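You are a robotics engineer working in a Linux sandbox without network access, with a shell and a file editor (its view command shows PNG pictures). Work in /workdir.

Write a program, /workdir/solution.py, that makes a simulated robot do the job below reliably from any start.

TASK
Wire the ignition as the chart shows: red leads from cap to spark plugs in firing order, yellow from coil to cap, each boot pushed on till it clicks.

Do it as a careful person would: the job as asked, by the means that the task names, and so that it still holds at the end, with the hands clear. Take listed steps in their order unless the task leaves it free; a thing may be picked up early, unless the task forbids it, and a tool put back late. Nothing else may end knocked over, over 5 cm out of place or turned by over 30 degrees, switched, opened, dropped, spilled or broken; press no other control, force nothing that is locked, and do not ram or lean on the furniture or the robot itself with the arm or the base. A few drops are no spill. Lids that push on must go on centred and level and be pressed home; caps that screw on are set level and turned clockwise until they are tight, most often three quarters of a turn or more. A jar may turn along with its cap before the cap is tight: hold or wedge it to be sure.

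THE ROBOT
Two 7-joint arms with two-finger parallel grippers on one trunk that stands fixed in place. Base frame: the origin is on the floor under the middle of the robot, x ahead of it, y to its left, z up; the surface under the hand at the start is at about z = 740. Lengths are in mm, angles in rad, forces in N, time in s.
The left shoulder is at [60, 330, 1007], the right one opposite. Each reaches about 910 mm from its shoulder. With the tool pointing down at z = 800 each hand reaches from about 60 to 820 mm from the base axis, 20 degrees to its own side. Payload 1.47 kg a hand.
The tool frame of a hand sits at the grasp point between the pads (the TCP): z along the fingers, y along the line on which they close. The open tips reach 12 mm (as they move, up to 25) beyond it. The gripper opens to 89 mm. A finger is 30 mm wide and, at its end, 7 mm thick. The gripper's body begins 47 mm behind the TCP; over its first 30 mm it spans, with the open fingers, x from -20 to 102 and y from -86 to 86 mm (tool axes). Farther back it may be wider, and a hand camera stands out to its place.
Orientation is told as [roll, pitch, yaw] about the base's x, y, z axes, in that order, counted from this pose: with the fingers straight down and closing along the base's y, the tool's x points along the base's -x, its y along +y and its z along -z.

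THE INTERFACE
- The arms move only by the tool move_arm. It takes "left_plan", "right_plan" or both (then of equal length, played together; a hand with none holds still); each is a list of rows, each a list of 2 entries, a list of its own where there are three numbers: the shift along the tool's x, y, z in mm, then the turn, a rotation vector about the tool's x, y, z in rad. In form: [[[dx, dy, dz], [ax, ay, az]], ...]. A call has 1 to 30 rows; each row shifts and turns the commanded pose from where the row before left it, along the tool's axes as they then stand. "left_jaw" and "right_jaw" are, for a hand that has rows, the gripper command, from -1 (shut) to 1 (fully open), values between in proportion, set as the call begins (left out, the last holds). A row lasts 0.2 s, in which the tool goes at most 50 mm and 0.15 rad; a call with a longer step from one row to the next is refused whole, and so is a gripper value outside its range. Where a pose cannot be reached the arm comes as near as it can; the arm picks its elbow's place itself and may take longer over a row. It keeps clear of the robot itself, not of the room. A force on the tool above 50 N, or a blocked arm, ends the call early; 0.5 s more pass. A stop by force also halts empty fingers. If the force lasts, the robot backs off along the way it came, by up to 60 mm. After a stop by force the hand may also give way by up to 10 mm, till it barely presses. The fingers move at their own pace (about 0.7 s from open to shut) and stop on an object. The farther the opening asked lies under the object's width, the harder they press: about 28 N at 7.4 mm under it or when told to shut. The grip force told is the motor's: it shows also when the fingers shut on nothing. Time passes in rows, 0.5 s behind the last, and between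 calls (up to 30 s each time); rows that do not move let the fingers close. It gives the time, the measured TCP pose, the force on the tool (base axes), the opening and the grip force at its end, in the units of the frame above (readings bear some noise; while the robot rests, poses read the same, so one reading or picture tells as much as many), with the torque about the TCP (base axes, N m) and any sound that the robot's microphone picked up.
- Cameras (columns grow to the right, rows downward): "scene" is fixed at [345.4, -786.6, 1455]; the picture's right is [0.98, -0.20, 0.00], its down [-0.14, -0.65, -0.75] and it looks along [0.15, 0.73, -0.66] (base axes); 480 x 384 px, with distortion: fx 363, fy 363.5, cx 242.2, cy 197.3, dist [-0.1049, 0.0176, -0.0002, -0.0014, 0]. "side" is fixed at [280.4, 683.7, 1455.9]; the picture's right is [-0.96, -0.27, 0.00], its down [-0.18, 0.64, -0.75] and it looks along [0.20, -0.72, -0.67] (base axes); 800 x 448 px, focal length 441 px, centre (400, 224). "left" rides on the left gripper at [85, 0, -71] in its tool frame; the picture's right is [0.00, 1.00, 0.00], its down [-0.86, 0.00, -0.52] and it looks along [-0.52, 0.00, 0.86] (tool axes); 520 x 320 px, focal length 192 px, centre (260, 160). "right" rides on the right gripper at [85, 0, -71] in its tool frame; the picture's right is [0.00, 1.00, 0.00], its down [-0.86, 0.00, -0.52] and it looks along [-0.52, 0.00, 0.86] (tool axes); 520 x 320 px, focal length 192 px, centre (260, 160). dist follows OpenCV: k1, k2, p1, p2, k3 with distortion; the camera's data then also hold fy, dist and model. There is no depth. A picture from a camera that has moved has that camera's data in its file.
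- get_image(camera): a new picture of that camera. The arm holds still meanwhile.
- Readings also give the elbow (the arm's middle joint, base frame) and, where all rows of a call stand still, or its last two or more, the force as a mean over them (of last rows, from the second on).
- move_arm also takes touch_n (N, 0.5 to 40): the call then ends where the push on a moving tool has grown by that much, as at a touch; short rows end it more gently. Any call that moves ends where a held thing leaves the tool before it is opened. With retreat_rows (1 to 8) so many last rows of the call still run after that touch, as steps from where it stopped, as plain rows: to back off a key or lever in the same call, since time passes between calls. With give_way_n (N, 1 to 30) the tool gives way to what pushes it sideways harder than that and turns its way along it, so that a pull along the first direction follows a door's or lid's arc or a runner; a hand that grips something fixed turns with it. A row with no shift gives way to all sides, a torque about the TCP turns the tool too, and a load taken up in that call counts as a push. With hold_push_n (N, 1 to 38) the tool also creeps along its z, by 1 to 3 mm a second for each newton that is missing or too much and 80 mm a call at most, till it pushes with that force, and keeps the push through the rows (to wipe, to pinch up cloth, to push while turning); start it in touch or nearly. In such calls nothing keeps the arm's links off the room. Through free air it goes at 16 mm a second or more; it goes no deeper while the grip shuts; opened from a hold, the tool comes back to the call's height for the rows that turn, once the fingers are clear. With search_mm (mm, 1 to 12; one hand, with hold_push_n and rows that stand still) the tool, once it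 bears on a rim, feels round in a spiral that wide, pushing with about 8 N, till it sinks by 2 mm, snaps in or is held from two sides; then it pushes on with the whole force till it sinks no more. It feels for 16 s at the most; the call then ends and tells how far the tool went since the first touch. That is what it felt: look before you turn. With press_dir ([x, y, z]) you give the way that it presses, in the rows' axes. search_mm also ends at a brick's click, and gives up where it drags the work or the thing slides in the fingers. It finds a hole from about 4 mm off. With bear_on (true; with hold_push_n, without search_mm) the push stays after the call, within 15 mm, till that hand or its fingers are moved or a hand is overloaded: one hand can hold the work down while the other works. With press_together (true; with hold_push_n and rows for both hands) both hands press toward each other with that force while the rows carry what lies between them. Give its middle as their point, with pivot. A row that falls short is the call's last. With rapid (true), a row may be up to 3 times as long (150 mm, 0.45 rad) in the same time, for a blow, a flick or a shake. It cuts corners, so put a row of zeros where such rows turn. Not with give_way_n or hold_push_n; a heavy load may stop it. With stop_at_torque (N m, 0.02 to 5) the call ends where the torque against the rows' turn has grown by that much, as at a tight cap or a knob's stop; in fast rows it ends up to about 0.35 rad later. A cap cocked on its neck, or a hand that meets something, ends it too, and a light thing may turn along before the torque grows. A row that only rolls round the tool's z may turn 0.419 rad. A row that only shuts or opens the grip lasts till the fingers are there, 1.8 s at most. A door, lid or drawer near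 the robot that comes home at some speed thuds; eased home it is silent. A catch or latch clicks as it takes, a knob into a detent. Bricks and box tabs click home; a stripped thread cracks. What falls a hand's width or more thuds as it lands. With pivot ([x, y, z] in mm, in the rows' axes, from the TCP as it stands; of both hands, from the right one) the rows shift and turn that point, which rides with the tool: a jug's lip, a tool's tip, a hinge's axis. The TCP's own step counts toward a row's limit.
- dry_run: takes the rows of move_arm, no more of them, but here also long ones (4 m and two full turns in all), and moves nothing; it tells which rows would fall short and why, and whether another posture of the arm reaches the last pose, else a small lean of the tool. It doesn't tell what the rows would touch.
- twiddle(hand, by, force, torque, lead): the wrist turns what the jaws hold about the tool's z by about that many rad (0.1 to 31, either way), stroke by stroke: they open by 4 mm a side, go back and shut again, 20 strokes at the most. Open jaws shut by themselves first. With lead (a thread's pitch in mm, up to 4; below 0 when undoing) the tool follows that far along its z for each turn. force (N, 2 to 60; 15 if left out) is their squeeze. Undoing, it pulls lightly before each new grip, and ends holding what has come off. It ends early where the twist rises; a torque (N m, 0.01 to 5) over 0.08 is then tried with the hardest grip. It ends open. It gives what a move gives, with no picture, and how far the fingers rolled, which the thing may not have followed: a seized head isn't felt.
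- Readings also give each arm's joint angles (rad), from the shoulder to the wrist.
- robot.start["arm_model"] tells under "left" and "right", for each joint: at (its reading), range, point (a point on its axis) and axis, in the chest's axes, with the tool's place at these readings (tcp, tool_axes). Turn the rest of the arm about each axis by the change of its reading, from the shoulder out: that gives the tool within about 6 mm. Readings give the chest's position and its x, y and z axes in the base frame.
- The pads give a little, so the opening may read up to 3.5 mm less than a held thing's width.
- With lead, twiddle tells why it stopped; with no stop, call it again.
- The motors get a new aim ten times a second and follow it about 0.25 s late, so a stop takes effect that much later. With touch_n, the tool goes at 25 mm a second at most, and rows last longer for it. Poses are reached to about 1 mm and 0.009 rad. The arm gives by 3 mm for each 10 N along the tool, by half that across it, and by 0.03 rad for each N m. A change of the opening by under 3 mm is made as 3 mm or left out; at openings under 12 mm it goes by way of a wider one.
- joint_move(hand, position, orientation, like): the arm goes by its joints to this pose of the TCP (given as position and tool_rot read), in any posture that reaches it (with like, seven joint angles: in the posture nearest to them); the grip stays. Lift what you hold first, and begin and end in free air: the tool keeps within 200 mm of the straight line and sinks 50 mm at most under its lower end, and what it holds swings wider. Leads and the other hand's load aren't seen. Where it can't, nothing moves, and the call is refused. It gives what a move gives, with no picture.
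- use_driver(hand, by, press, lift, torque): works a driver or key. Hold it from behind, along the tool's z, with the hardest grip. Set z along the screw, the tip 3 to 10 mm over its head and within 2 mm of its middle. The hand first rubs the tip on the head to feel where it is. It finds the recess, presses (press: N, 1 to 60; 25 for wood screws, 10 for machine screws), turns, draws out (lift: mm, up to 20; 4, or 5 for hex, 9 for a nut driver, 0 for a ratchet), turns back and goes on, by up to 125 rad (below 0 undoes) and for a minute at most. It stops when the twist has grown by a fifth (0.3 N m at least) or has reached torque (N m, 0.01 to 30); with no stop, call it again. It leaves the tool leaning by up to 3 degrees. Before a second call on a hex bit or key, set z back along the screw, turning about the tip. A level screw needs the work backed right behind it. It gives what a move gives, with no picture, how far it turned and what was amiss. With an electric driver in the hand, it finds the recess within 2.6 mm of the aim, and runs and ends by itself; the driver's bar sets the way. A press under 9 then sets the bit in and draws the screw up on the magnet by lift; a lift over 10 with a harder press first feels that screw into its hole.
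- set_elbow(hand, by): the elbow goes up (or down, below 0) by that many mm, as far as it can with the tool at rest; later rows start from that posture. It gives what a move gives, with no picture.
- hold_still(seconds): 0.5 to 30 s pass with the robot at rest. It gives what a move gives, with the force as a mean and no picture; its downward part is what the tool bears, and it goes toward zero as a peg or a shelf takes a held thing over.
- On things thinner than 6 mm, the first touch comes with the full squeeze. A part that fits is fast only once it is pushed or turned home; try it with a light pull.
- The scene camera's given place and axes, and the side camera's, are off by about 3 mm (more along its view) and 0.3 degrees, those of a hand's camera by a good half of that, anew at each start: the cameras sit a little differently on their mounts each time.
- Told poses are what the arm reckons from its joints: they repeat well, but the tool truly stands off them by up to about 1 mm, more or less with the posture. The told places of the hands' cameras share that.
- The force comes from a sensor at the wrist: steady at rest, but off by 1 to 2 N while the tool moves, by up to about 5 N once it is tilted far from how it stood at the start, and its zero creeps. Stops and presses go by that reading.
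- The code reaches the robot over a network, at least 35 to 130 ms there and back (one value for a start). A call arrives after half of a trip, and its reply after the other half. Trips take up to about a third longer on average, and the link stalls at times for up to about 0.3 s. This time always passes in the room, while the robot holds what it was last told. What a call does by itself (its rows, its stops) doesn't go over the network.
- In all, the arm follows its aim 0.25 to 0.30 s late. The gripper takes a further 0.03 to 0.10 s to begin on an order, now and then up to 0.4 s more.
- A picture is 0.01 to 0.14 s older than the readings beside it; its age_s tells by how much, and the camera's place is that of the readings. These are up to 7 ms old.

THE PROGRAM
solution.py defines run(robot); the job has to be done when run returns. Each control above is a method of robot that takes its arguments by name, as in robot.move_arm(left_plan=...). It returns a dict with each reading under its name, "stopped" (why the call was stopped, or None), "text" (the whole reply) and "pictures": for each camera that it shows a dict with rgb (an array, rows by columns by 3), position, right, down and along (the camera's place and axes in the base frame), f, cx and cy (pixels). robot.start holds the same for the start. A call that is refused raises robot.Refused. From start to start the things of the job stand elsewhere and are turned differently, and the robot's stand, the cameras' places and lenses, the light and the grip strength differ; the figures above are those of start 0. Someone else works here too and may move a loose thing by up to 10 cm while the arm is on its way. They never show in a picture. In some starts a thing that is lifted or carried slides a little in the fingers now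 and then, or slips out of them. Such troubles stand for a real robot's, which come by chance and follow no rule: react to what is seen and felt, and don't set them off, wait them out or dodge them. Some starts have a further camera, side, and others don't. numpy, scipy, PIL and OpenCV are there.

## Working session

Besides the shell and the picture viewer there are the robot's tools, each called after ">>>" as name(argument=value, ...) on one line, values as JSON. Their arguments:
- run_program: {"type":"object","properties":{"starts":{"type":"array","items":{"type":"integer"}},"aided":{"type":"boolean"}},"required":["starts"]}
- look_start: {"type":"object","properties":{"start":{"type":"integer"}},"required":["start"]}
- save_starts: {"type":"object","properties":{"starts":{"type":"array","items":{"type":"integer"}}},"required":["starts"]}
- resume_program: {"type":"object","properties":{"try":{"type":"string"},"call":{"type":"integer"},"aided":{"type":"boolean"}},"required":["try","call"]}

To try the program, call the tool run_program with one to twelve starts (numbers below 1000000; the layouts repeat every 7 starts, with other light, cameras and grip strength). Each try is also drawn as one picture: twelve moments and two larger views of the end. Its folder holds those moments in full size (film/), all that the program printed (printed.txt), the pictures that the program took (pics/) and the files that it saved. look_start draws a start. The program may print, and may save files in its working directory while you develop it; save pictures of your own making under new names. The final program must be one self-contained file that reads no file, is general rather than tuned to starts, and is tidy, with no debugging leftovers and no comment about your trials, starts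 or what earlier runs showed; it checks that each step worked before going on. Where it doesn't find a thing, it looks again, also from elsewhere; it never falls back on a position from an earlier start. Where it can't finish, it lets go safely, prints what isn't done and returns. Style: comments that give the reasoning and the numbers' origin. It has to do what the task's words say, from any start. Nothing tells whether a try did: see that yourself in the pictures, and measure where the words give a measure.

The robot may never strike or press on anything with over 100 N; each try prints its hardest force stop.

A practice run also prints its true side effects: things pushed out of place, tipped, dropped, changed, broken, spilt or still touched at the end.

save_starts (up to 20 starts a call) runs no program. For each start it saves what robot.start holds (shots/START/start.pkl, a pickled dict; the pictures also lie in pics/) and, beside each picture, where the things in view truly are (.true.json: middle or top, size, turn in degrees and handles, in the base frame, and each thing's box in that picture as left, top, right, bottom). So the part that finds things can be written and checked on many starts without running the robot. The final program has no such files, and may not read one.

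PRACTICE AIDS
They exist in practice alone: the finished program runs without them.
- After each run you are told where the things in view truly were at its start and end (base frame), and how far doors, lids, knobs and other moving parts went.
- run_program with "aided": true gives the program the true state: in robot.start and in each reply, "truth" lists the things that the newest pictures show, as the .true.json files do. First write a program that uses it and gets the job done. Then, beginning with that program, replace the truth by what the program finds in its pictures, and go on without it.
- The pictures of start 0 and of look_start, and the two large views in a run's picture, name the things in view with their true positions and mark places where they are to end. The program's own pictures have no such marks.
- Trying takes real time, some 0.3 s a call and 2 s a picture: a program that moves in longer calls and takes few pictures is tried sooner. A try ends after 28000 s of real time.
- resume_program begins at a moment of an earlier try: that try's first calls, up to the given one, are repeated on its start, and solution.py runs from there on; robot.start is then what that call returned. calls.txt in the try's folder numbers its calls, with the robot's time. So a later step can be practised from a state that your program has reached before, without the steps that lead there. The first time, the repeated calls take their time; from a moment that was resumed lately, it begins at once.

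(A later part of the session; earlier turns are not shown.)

>>> run_program(starts=[81,82,83,84,85,86,87,88,89,90,91,92])

```text
start 81: the program ran to its end; ended at 778 s after 414 calls; force stops 0; side effects: none; picture: runs/063_start81/film.png
truly, at the start (base frame, mm): red plug lead middle [341.0, 123.0, 745.0]; short boot middle [344.0, 383.0, 750.0], turned 179.0 degrees; long boot middle [337.0, -146.0, 749.0], turned -1.0 degrees; red plug lead middle [415.0, -154.0, 745.0]; short boot middle [405.0, 106.0, 750.0], turned -178.0 degrees; long boot middle [427.0, -422.0, 749.0], turned 2.0 degrees; red plug lead middle [462.0, 20.0, 747.0]; short boot middle [406.0, 273.0, 749.0], turned 7.0 degrees; long boot middle [556.0, -231.0, 750.0], turned -140.0 degrees; red plug lead middle [532.0, 44.0, 748.0]; short boot middle [575.0, 300.0, 750.0], turned 177.0 degrees; long boot middle [456.0, -213.0, 749.0], turned -20.0 degrees; yellow coil lead middle [536.0, 60.0, 745.0]; short boot middle [466.0, 231.0, 750.0], turned -154.0 degrees; short boot middle [580.0, -119.0, 750.0], turned 9.0 degrees
truly, at the end (base frame, mm): red plug lead middle [433.0, -17.0, 795.0]; short boot middle [570.0, 40.0, 859.0], turned -82.0 degrees; long boot middle [558.0, -90.0, 802.0], turned -90.0 degrees; red plug lead middle [436.0, -93.0, 784.0]; short boot middle [570.0, -11.0, 837.0], turned -11.0 degrees; long boot middle [558.0, -202.0, 801.0], turned -94.0 degrees; red plug lead middle [437.0, -36.0, 777.0]; short boot middle [570.0, 60.0, 809.0], turned 100.0 degrees; long boot middle [558.0, -146.0, 802.0], turned 90.0 degrees; red plug lead middle [443.0, -116.0, 768.0]; short boot middle [570.0, 11.0, 788.0], turned 88.0 degrees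; long boot middle [559.0, -258.0, 802.0], turned 90.0 degrees; yellow coil lead middle [466.0, 88.0, 806.0]; short boot middle [564.0, 155.0, 801.0], turned -70.0 degrees; short boot middle [558.0, 25.0, 823.0], turned -100.0 degrees; black pulley middle [455.0, 845.0, 753.0], turned -90.0 degrees
Trying again: stopped in row 5 (right hand): the held thing left the tool; the commanded pose is now the measured one

start 82: the program ran to its end; ended at 646 s after 355 calls; force stops 0; side effects: none; picture: runs/063_start82/film.png
truly, at the start (base frame, mm): red plug lead middle [323.0, -75.0, 745.0]; short boot middle [320.0, 185.0, 750.0], turned -180.0 degrees; long boot middle [327.0, -344.0, 749.0], turned 1.0 degrees; red plug lead middle [367.0, -98.0, 745.0]; short boot middle [372.0, 162.0, 750.0], turned 179.0 degrees; long boot middle [363.0, -367.0, 749.0], turned -1.0 degrees; red plug lead middle [428.0, -84.0, 745.0]; short boot middle [416.0, 175.0, 750.0], turned -175.0 degrees; long boot middle [434.0, -353.0, 749.0], turned 1.0 degrees; red plug lead middle [541.0, -117.0, 745.0]; short boot middle [449.0, 125.0, 749.0], turned -153.0 degrees; long boot middle [595.0, -379.0, 749.0], turned 6.0 degrees; yellow coil lead middle [551.0, 119.0, 745.0]; short boot middle [498.0, 296.0, 750.0], turned -161.0 degrees; short boot middle [595.0, -60.0, 750.0], turned 13.0 degrees
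truly, at the end (base frame, mm): red plug lead middle [433.0, -16.0, 798.0]; short boot middle [570.0, 40.0, 859.0], turned -92.0 degrees; long boot middle [560.0, -90.0, 802.0], turned -92.0 degrees; red plug lead middle [436.0, -93.0, 785.0]; short boot middle [570.0, -11.0, 837.0], turned 69.0 degrees; long boot middle [558.0, -202.0, 802.0], turned -95.0 degrees; red plug lead middle [436.0, -40.0, 775.0]; short boot middle [570.0, 60.0, 810.0], turned 89.0 degrees; long boot middle [560.0, -146.0, 801.0], turned -101.0 degrees; red plug lead middle [442.0, -117.0, 767.0]; short boot middle [570.0, 11.0, 788.0], turned 85.0 degrees; long boot middle [558.0, -258.0, 801.0], turned 109.0 degrees; yellow coil lead middle [465.0, 88.0, 809.0]; short boot middle [563.0, 155.0, 802.0], turned -96.0 degrees; short boot middle [558.0, 25.0, 824.0], turned -99.0 degrees; black pulley middle [455.0, 845.0, 753.0], turned -90.0 degrees

start 83: the program ran to its end; ended at 738 s after 392 calls; force stops 0; side effects: none; picture: runs/063_start83/film.png
truly, at the start (base frame, mm): red plug lead middle [347.0, 41.0, 745.0]; short boot middle [373.0, 300.0, 750.0], turned 174.0 degrees; long boot middle [321.0, -227.0, 749.0], turned -6.0 degrees; red plug lead middle [397.0, -94.0, 745.0]; short boot middle [395.0, 166.0, 750.0], turned -179.0 degrees; long boot middle [401.0, -363.0, 749.0], turned 1.0 degrees; red plug lead middle [422.0, 29.0, 745.0]; short boot middle [423.0, 289.0, 750.0], turned 180.0 degrees; long boot middle [422.0, -240.0, 749.0], turned 0.0 degrees; red plug lead middle [537.0, -144.0, 745.0]; short boot middle [552.0, 116.0, 750.0], turned 177.0 degrees; long boot middle [523.0, -412.0, 749.0], turned -3.0 degrees; yellow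 coil lead middle [598.0, 142.0, 745.0]; short boot middle [569.0, 325.0, 750.0], turned 9.0 degrees; short boot middle [626.0, -41.0, 750.0], turned -171.0 degrees
truly, at the end (base frame, mm): red plug lead middle [433.0, -14.0, 798.0]; short boot middle [570.0, 41.0, 859.0], turned -94.0 degrees; long boot middle [560.0, -90.0, 802.0], turned -92.0 degrees; red plug lead middle [436.0, -92.0, 785.0]; short boot middle [570.0, -10.0, 838.0], turned 79.0 degrees; long boot middle [558.0, -202.0, 802.0], turned -95.0 degrees; red plug lead middle [435.0, -39.0, 774.0]; short boot middle [570.0, 60.0, 810.0], turned 87.0 degrees; long boot middle [558.0, -146.0, 802.0], turned -97.0 degrees; red plug lead middle [443.0, -116.0, 768.0]; short boot middle [570.0, 11.0, 788.0], turned 87.0 degrees; long boot middle [558.0, -258.0, 802.0], turned 92.0 degrees; yellow coil lead middle [465.0, 93.0, 815.0]; short boot middle [564.0, 155.0, 802.0], turned -92.0 degrees; short boot middle [558.0, 26.0, 823.0], turned -87.0 degrees; black pulley middle [455.0, 845.0, 753.0], turned -90.0 degrees
Trying again: stopped in row 17 (left hand): the force on the tool changed by as much as was asked; the commanded pose now lies on the row's line, as far along as the tool got

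start 84: the program ran to its end; ended at 669 s after 370 calls; force stops 0; side effects: none; picture: runs/063_start84/film.png
truly, at the start (base frame, mm): red plug lead middle [321.0, 55.0, 745.0]; short boot middle [326.0, 315.0, 750.0], turned 179.0 degrees; long boot middle [315.0, -214.0, 749.0], turned -1.0 degrees; red plug lead middle [376.0, -128.0, 745.0]; short boot middle [380.0, 132.0, 750.0], turned 179.0 degrees; long boot middle [372.0, -397.0, 749.0], turned -1.0 degrees; red plug lead middle [530.0, 45.0, 745.0]; short boot middle [528.0, 305.0, 750.0], turned 179.0 degrees; long boot middle [529.0, -225.0, 749.0], turned 0.0 degrees; red plug lead middle [489.0, -101.0, 745.0]; short boot middle [549.0, 151.0, 750.0], turned -29.0 degrees; long boot middle [432.0, -364.0, 749.0], turned 168.0 degrees; yellow coil lead middle [579.0, 119.0, 745.0]; short boot middle [613.0, 301.0, 750.0], turned -9.0 degrees; short boot middle [546.0, -63.0, 750.0], turned 167.0 degrees
truly, at the end (base frame, mm): red plug lead middle [434.0, -17.0, 796.0]; short boot middle [570.0, 41.0, 859.0], turned -79.0 degrees; long boot middle [560.0, -90.0, 802.0], turned -91.0 degrees; red plug lead middle [436.0, -92.0, 787.0]; short boot middle [570.0, -11.0, 838.0], turned 70.0 degrees; long boot middle [558.0, -202.0, 802.0], turned -91.0 degrees; red plug lead middle [442.0, -122.0, 767.0]; short boot middle [570.0, 11.0, 788.0], turned 86.0 degrees; long boot middle [558.0, -258.0, 801.0], turned 95.0 degrees; red plug lead middle [436.0, -32.0, 777.0]; short boot middle [570.0, 60.0, 810.0], turned 91.0 degrees; long boot middle [560.0, -146.0, 802.0], turned -94.0 degrees; yellow coil lead middle [465.0, 89.0, 807.0]; short boot middle [564.0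, 155.0, 802.0], turned -93.0 degrees; short boot middle [558.0, 25.0, 823.0], turned -95.0 degrees; black pulley middle [455.0, 845.0, 753.0], turned -90.0 degrees

start 85: the program ran to its end; ended at 704 s after 381 calls; force stops 0; side effects: none; picture: runs/063_start85/film.png
truly, at the start (base frame, mm): red plug lead middle [321.0, 43.0, 745.0]; short boot middle [320.0, 303.0, 750.0], turned 180.0 degrees; long boot middle [322.0, -226.0, 749.0], turned 0.0 degrees; red plug lead middle [388.0, -134.0, 745.0]; short boot middle [379.0, 126.0, 750.0], turned -178.0 degrees; long boot middle [397.0, -403.0, 749.0], turned 2.0 degrees; red plug lead middle [547.0, 92.0, 745.0]; short boot middle [527.0, 352.0, 750.0], turned -178.0 degrees; long boot middle [560.0, -176.0, 749.0], turned -3.0 degrees; red plug lead middle [542.0, 34.0, 747.0]; short boot middle [629.0, 278.0, 750.0], turned 157.0 degrees; long boot middle [486.0, -229.0, 749.0], turned -8.0 degrees; yellow coil lead middle [522.0, 15.0, 748.0]; short boot middle [502.0, 199.0, 750.0], turned -174.0 degrees; short boot middle [539.0, -169.0, 750.0], turned -1.0 degrees
truly, at the end (base frame, mm): red plug lead middle [433.0, -16.0, 795.0]; short boot middle [570.0, 40.0, 859.0], turned 81.0 degrees; long boot middle [558.0, -90.0, 801.0], turned -97.0 degrees; red plug lead middle [436.0, -93.0, 783.0]; short boot middle [570.0, -11.0, 837.0], turned -55.0 degrees; long boot middle [558.0, -202.0, 801.0], turned -94.0 degrees; red plug lead middle [442.0, -121.0, 769.0]; short boot middle [570.0, 11.0, 789.0], turned 89.0 degrees; long boot middle [558.0, -258.0, 802.0], turned 91.0 degrees; red plug lead middle [436.0, -33.0, 773.0]; short boot middle [569.0,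 60.0, 809.0], turned 62.0 degrees; long boot middle [560.0, -146.0, 801.0], turned -96.0 degrees; yellow coil lead middle [465.0, 88.0, 806.0]; short boot middle [563.0, 155.0, 802.0], turned -72.0 degrees; short boot middle [558.0, 25.0, 824.0], turned -95.0 degrees; black pulley middle [455.0, 845.0, 753.0], turned -90.0 degrees
Trying again: stopped in row 1 (right hand): the held thing left the tool; the commanded pose is now the measured one

start 86: the program ran to its end; ended at 651 s after 370 calls; force stops 0; side effects: none; picture: runs/063_start86/film.png
truly, at the start (base frame, mm): red plug lead middle [330.0, 72.0, 745.0]; short boot middle [339.0, 332.0, 750.0], turned 178.0 degrees; long boot middle [321.0, -197.0, 749.0], turned -2.0 degrees; red plug lead middle [364.0, -95.0, 745.0]; short boot middle [364.0, 165.0, 750.0], turned 180.0 degrees; long boot middle [364.0, -364.0, 749.0], turned 0.0 degrees; red plug lead middle [413.0, 31.0, 745.0]; short boot middle [386.0, 289.0, 750.0], turned -174.0 degrees; long boot middle [441.0, -237.0, 749.0], turned 6.0 degrees; red plug lead middle [537.0, -104.0, 747.0]; short boot middle [451.0, 139.0, 750.0], turned -141.0 degrees; long boot middle [557.0, -368.0, 749.0], turned -5.0 degrees; yellow coil lead middle [531.0, 82.0, 745.0]; short boot middle [575.0, 262.0, 750.0], turned 168.0 degrees; short boot middle [473.0, -93.0, 750.0], turned -21.0 degrees
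truly, at the end (base frame, mm): red plug lead middle [434.0, -15.0, 798.0]; short boot middle [570.0, 41.0, 859.0], turned 84.0 degrees; long boot middle [560.0, -90.0, 802.0], turned -94.0 degrees; red plug lead middle [437.0, -93.0, 786.0]; short boot middle [570.0, -11.0, 838.0], turned 80.0 degrees; long boot middle [559.0, -202.0, 801.0], turned -97.0 degrees; red plug lead middle [436.0, -40.0, 773.0]; short boot middle [570.0, 60.0, 809.0], turned 71.0 degrees; long boot middle [558.0, -146.0, 802.0], turned -93.0 degrees; red plug lead middle [442.0, -127.0, 768.0]; short boot middle [569.0, 11.0, 787.0], turned 107.0 degrees; long boot middle [558.0, -258.0, 801.0], turned 87.0 degrees; yellow coil lead middle [465.0, 88.0, 808.0]; short boot middle [558.0, 25.0, 824.0], turned 87.0 degrees; short boot middle [564.0, 155.0, 802.0], turned 96.0 degrees; friction plate middle [406.0, -879.0, 757.0], turned -67.0 degrees

start 87: the program ran to its end; ended at 711 s after 389 calls; force stops 0; side effects: none; picture: runs/063_start87/film.png
truly, at the start (base frame, mm): red plug lead middle [319.0, 9.0, 745.0]; short boot middle [317.0, 269.0, 750.0], turned -180.0 degrees; long boot middle [321.0, -260.0, 749.0], turned 0.0 degrees; red plug lead middle [375.0, -92.0, 745.0]; short boot middle [384.0, 168.0, 750.0], turned 178.0 degrees; long boot middle [367.0, -360.0, 749.0], turned -2.0 degrees; red plug lead middle [562.0, -98.0, 745.0]; short boot middle [571.0, 162.0, 750.0], turned 178.0 degrees; long boot middle [552.0, -367.0, 749.0], turned -4.0 degrees; red plug lead middle [461.0, -13.0, 745.0]; short boot middle [463.0, 247.0, 750.0], turned 180.0 degrees; long boot middle [461.0, -282.0, 749.0], turned 0.0 degrees; yellow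 coil lead middle [529.0, -76.0, 745.0]; short boot middle [516.0, 109.0, 750.0], turned 7.0 degrees; short boot middle [537.0, -261.0, 750.0], turned 4.0 degrees
truly, at the end (base frame, mm): red plug lead middle [433.0, -15.0, 795.0]; short boot middle [569.0, 41.0, 859.0], turned 78.0 degrees; long boot middle [558.0, -90.0, 802.0], turned -93.0 degrees; red plug lead middle [436.0, -93.0, 783.0]; short boot middle [570.0, -11.0, 837.0], turned 64.0 degrees; long boot middle [558.0, -202.0, 802.0], turned -96.0 degrees; red plug lead middle [443.0, -125.0, 769.0]; short boot middle [570.0, 10.0, 789.0], turned 93.0 degrees; long boot middle [560.0, -258.0, 802.0], turned 91.0 degrees; red plug lead middle [436.0, -33.0, 773.0]; short boot middle [570.0, 60.0, 809.0], turned 77.0 degrees; long boot middle [558.0, -146.0, 802.0], turned -93.0 degrees; yellow coil lead middle [465.0, 94.0, 809.0]; short boot middle [564.0, 155.0, 801.0], turned 105.0 degrees; short boot middle [557.0, 26.0, 823.0], turned 82.0 degrees; black pulley middle [455.0, 845.0, 753.0], turned -90.0 degrees

start 88: the program ran to its end; ended at 708 s after 385 calls; force stops 0; side effects: none; picture: runs/063_start88/film.png
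truly, at the start (base frame, mm): red plug lead middle [341.0, 123.0, 745.0]; short boot middle [344.0, 383.0, 750.0], turned 179.0 degrees; long boot middle [337.0, -146.0, 749.0], turned -1.0 degrees; red plug lead middle [415.0, -154.0, 745.0]; short boot middle [405.0, 106.0, 750.0], turned -178.0 degrees; long boot middle [427.0, -422.0, 749.0], turned 2.0 degrees; red plug lead middle [462.0, 20.0, 747.0]; short boot middle [406.0, 273.0, 749.0], turned 7.0 degrees; long boot middle [556.0, -231.0, 750.0], turned -140.0 degrees; red plug lead middle [532.0, 44.0, 748.0]; short boot middle [575.0, 300.0, 750.0], turned 177.0 degrees; long boot middle [456.0, -213.0, 749.0], turned -20.0 degrees; yellow coil lead middle [536.0, 60.0, 745.0]; short boot middle [466.0, 231.0, 750.0], turned -154.0 degrees; short boot middle [580.0, -119.0, 750.0], turned 9.0 degrees
truly, at the end (base frame, mm): red plug lead middle [434.0, -15.0, 797.0]; short boot middle [570.0, 41.0, 859.0], turned 73.0 degrees; long boot middle [560.0, -90.0, 802.0], turned -94.0 degrees; red plug lead middle [436.0, -92.0, 785.0]; short boot middle [570.0, -11.0, 837.0], turned 70.0 degrees; long boot middle [559.0, -202.0, 802.0], turned -95.0 degrees; red plug lead middle [435.0, -40.0, 774.0]; short boot middle [570.0, 60.0, 809.0], turned 77.0 degrees; long boot middle [558.0, -146.0, 802.0], turned -93.0 degrees; red plug lead middle [443.0, -117.0, 769.0]; short boot middle [570.0, 11.0, 789.0], turned 90.0 degrees; long boot middle [559.0, -258.0, 802.0], turned 95.0 degrees; yellow coil lead middle [465.0, 89.0, 809.0]; short boot middle [564.0, 155.0, 802.0], turned -89.0 degrees; short boot middle [558.0, 25.0, 824.0], turned -92.0 degrees; friction plate middle [406.0, -879.0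, 757.0], turned -68.0 degrees

start 89: the program ran to its end; ended at 639 s after 356 calls; force stops 0; side effects: none; picture: runs/063_start89/film.png
truly, at the start (base frame, mm): red plug lead middle [323.0, -75.0, 745.0]; short boot middle [320.0, 185.0, 750.0], turned -179.0 degrees; long boot middle [327.0, -344.0, 749.0], turned 1.0 degrees; red plug lead middle [367.0, -97.0, 745.0]; short boot middle [372.0, 163.0, 750.0], turned 179.0 degrees; long boot middle [363.0, -366.0, 749.0], turned -1.0 degrees; red plug lead middle [428.0, -84.0, 745.0]; short boot middle [416.0, 175.0, 750.0], turned -175.0 degrees; long boot middle [434.0, -353.0, 749.0], turned 1.0 degrees; red plug lead middle [541.0, -117.0, 745.0]; short boot middle [449.0, 125.0, 749.0], turned -153.0 degrees; long boot middle [595.0, -379.0, 749.0], turned 6.0 degrees; yellow coil lead middle [551.0, 120.0, 745.0]; short boot middle [498.0, 296.0, 750.0], turned -161.0 degrees; short boot middle [595.0, -60.0, 750.0], turned 14.0 degrees
truly, at the end (base frame, mm): red plug lead middle [434.0, -18.0, 798.0]; short boot middle [570.0, 40.0, 859.0], turned 89.0 degrees; long boot middle [560.0, -90.0, 802.0], turned -91.0 degrees; red plug lead middle [436.0, -93.0, 786.0]; short boot middle [570.0, -11.0, 838.0], turned 90.0 degrees; long boot middle [559.0, -202.0, 801.0], turned -96.0 degrees; red plug lead middle [435.0, -42.0, 774.0]; short boot middle [570.0, 60.0, 810.0], turned -86.0 degrees; long boot middle [558.0, -146.0, 801.0], turned -96.0 degrees; red plug lead middle [443.0, -118.0, 768.0]; short boot middle [570.0, 10.0, 788.0], turned 85.0 degrees; long boot middle [560.0, -258.0, 802.0], turned -93.0 degrees; yellow coil lead middle [466.0,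 87.0, 808.0]; short boot middle [564.0, 155.0, 802.0], turned -86.0 degrees; short boot middle [558.0, 25.0, 824.0], turned -98.0 degrees; black pulley middle [455.0, 845.0, 753.0], turned -90.0 degrees
Trying again: stopped in row 3 (right hand): the held thing left the tool; the commanded pose is now the measured one

start 90: the program ran to its end; ended at 632 s after 359 calls; force stops 0; side effects: none; picture: runs/063_start90/film.png
truly, at the start (base frame, mm): red plug lead middle [347.0, 41.0, 745.0]; short boot middle [373.0, 300.0, 750.0], turned 174.0 degrees; long boot middle [321.0, -227.0, 749.0], turned -6.0 degrees; red plug lead middle [397.0, -94.0, 745.0]; short boot middle [395.0, 166.0, 750.0], turned -179.0 degrees; long boot middle [401.0, -363.0, 749.0], turned 1.0 degrees; red plug lead middle [422.0, 29.0, 745.0]; short boot middle [423.0, 289.0, 750.0], turned 180.0 degrees; long boot middle [422.0, -240.0, 749.0], turned 0.0 degrees; red plug lead middle [537.0, -144.0, 745.0]; short boot middle [552.0, 116.0, 750.0], turned 177.0 degrees; long boot middle [523.0, -412.0, 749.0], turned -3.0 degrees; yellow coil lead middle [598.0, 142.0, 745.0]; short boot middle [569.0, 325.0, 750.0], turned 9.0 degrees; short boot middle [626.0, -41.0, 750.0], turned -171.0 degrees
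truly, at the end (base frame, mm): red plug lead middle [434.0, -16.0, 796.0]; short boot middle [570.0, 41.0, 859.0], turned 50.0 degrees; long boot middle [560.0, -90.0, 802.0], turned -93.0 degrees; red plug lead middle [436.0, -93.0, 785.0]; short boot middle [570.0, -11.0, 838.0], turned -9.0 degrees; long boot middle [559.0, -202.0, 802.0], turned -94.0 degrees; red plug lead middle [435.0, -41.0, 774.0]; short boot middle [569.0, 60.0, 809.0], turned -66.0 degrees; long boot middle [558.0, -146.0, 802.0], turned -92.0 degrees; red plug lead middle [442.0, -117.0, 769.0]; short boot middle [569.0, 11.0, 788.0], turned 87.0 degrees; long boot middle [558.0, -258.0, 802.0], turned 92.0 degrees; yellow coil lead middle [465.0, 89.0, 809.0]; short boot middle [563.0, 155.0, 802.0], turned -93.0 degrees; short boot middle [558.0, 25.0, 824.0], turned -92.0 degrees; black pulley middle [455.0, 845.0, 753.0], turned -90.0 degrees

start 91: the program ran to its end; ended at 639 s after 344 calls; force stops 0; side effects: none; picture: runs/063_start91/film.png
truly, at the start (base frame, mm): red plug lead middle [321.0, 55.0, 745.0]; short boot middle [326.0, 315.0, 750.0], turned 179.0 degrees; long boot middle [315.0, -214.0, 749.0], turned -1.0 degrees; red plug lead middle [376.0, -128.0, 745.0]; short boot middle [380.0, 132.0, 750.0], turned 179.0 degrees; long boot middle [372.0, -397.0, 749.0], turned -1.0 degrees; red plug lead middle [530.0, 45.0, 745.0]; short boot middle [528.0, 305.0, 750.0], turned 179.0 degrees; long boot middle [529.0, -225.0, 749.0], turned 0.0 degrees; red plug lead middle [489.0, -101.0, 745.0]; short boot middle [549.0, 151.0, 750.0], turned -29.0 degrees; long boot middle [432.0, -364.0, 749.0], turned 168.0 degrees; yellow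 coil lead middle [579.0, 119.0, 745.0]; short boot middle [613.0, 301.0, 750.0], turned -9.0 degrees; short boot middle [546.0, -63.0, 750.0], turned 167.0 degrees
truly, at the end (base frame, mm): red plug lead middle [434.0, -16.0, 796.0]; short boot middle [570.0, 41.0, 859.0], turned -47.0 degrees; long boot middle [560.0, -90.0, 802.0], turned -91.0 degrees; red plug lead middle [437.0, -92.0, 784.0]; short boot middle [570.0, -11.0, 838.0], turned 85.0 degrees; long boot middle [558.0, -202.0, 801.0], turned -96.0 degrees; red plug lead middle [443.0, -123.0, 767.0]; short boot middle [570.0, 11.0, 789.0], turned 89.0 degrees; long boot middle [558.0, -258.0, 802.0], turned 93.0 degrees; red plug lead middle [437.0, -33.0, 773.0]; short boot middle [570.0, 60.0, 809.0], turned 70.0 degrees; long boot middle [560.0, -146.0, 802.0], turned -94.0 degrees; yellow coil lead middle [465.0, 88.0, 809.0]; short boot middle [563.0, 155.0, 802.0], turned -90.0 degrees; short boot middle [558.0, 25.0, 824.0], turned -88.0 degrees; friction plate middle [406.0, -879.0, 757.0], turned -67.0 degrees

start 92: the program ran to its end; ended at 686 s after 390 calls; force stops 0; side effects: none; picture: runs/063_start92/film.png
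truly, at the start (base frame, mm): red plug lead middle [321.0, 43.0, 745.0]; short boot middle [320.0, 303.0, 750.0], turned 180.0 degrees; long boot middle [322.0, -226.0, 749.0], turned 0.0 degrees; red plug lead middle [388.0, -134.0, 745.0]; short boot middle [379.0, 126.0, 750.0], turned -178.0 degrees; long boot middle [397.0, -403.0, 749.0], turned 2.0 degrees; red plug lead middle [547.0, 92.0, 745.0]; short boot middle [527.0, 352.0, 750.0], turned -178.0 degrees; long boot middle [560.0, -176.0, 749.0], turned -3.0 degrees; red plug lead middle [542.0, 34.0, 747.0]; short boot middle [629.0, 278.0, 750.0], turned 157.0 degrees; long boot middle [486.0, -229.0, 749.0], turned -8.0 degrees; yellow coil lead middle [522.0, 15.0, 748.0]; short boot middle [502.0, 199.0, 750.0], turned -174.0 degrees; short boot middle [539.0, -169.0, 750.0], turned -1.0 degrees
truly, at the end (base frame, mm): red plug lead middle [433.0, -16.0, 795.0]; short boot middle [570.0, 41.0, 859.0], turned -71.0 degrees; long boot middle [559.0, -90.0, 802.0], turned -91.0 degrees; red plug lead middle [437.0, -92.0, 784.0]; short boot middle [570.0, -11.0, 837.0], turned 68.0 degrees; long boot middle [559.0, -202.0, 802.0], turned -93.0 degrees; red plug lead middle [443.0, -123.0, 768.0]; short boot middle [570.0, 11.0, 788.0], turned 87.0 degrees; long boot middle [559.0, -258.0, 802.0], turned 91.0 degrees; red plug lead middle [436.0, -33.0, 773.0]; short boot middle [570.0, 60.0, 809.0], turned 75.0 degrees; long boot middle [558.0, -146.0, 802.0], turned -92.0 degrees; yellow coil lead middle [465.0, 88.0, 807.0]; short boot middle [564.0, 155.0, 802.0], turned -69.0 degrees; short boot middle [557.0, 25.0, 823.0], turned -96.0 degrees; black pulley middle [455.0, 845.0, 753.0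], turned -90.0 degrees
```

```bash
cd /workdir; cmp solution.py runs/063_start92/solution.py && echo "same file as ran"; grep -n -E "open\(|imwrite|pickle|truth|RESUME" solution.py; python3 -m pyflakes solution.py 2>&1 | head -3; ls runs/063_start92/film | tail -3; cat runs/063_*/printed.txt | cut -c1-90 | sort | uniq -c
```

```text
same file as ran
python3.13: No module named pyflakes
09_430s.png
10_563s.png
11_686s.png
      1 Trying again: stopped in row 1 (right hand): the held thing left the tool; the commanded p
      1 Trying again: stopped in row 17 (left hand): the force on the tool changed by as much as w
      1 Trying again: stopped in row 3 (right hand): the held thing left the tool; the commanded p
      1 Trying again: stopped in row 5 (right hand): the held thing left the tool; the commanded p
```

View /workdir/runs/063_start92/film.png

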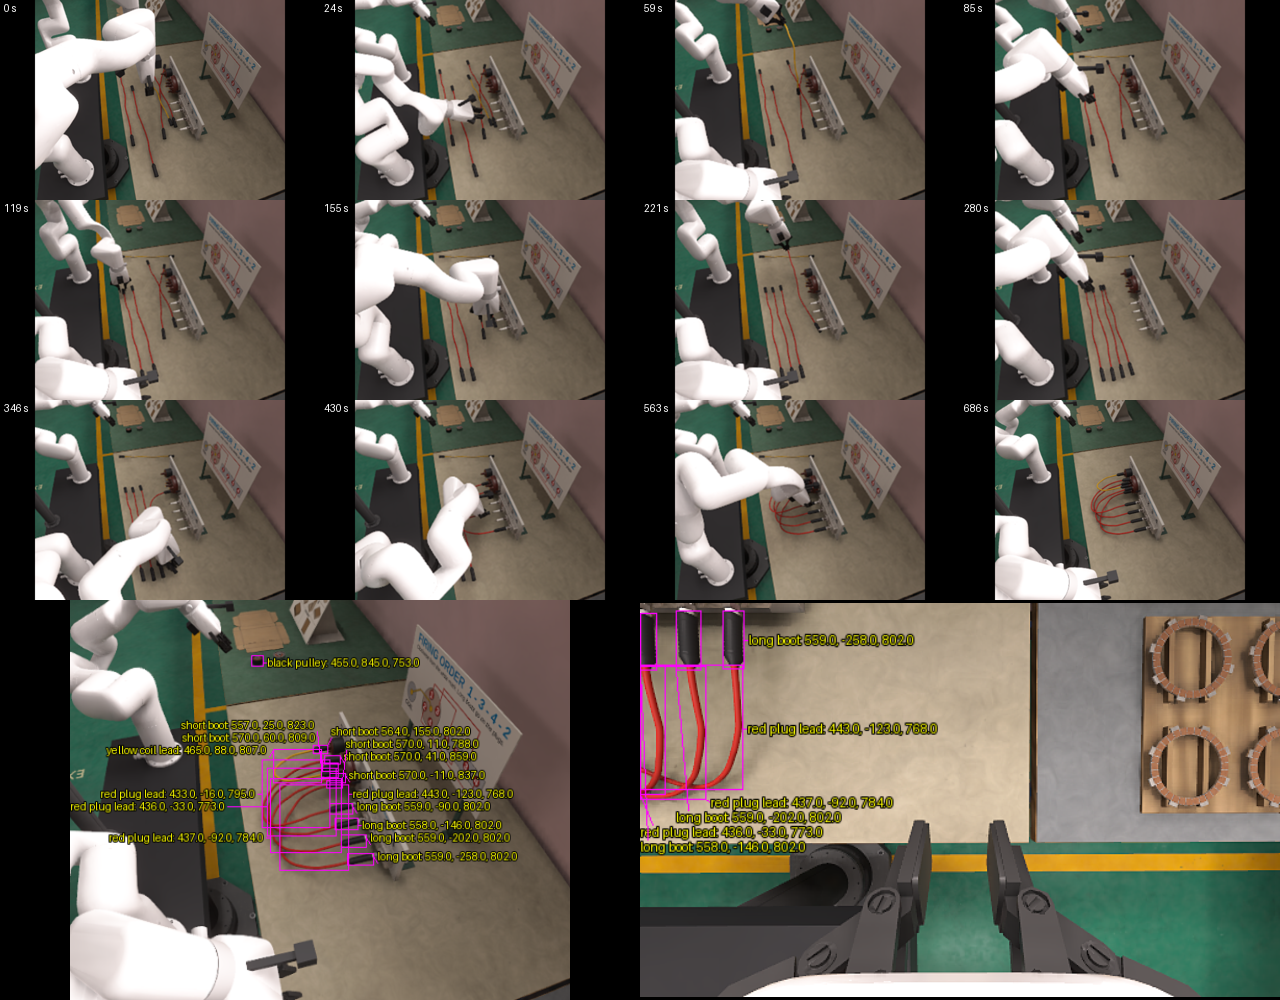

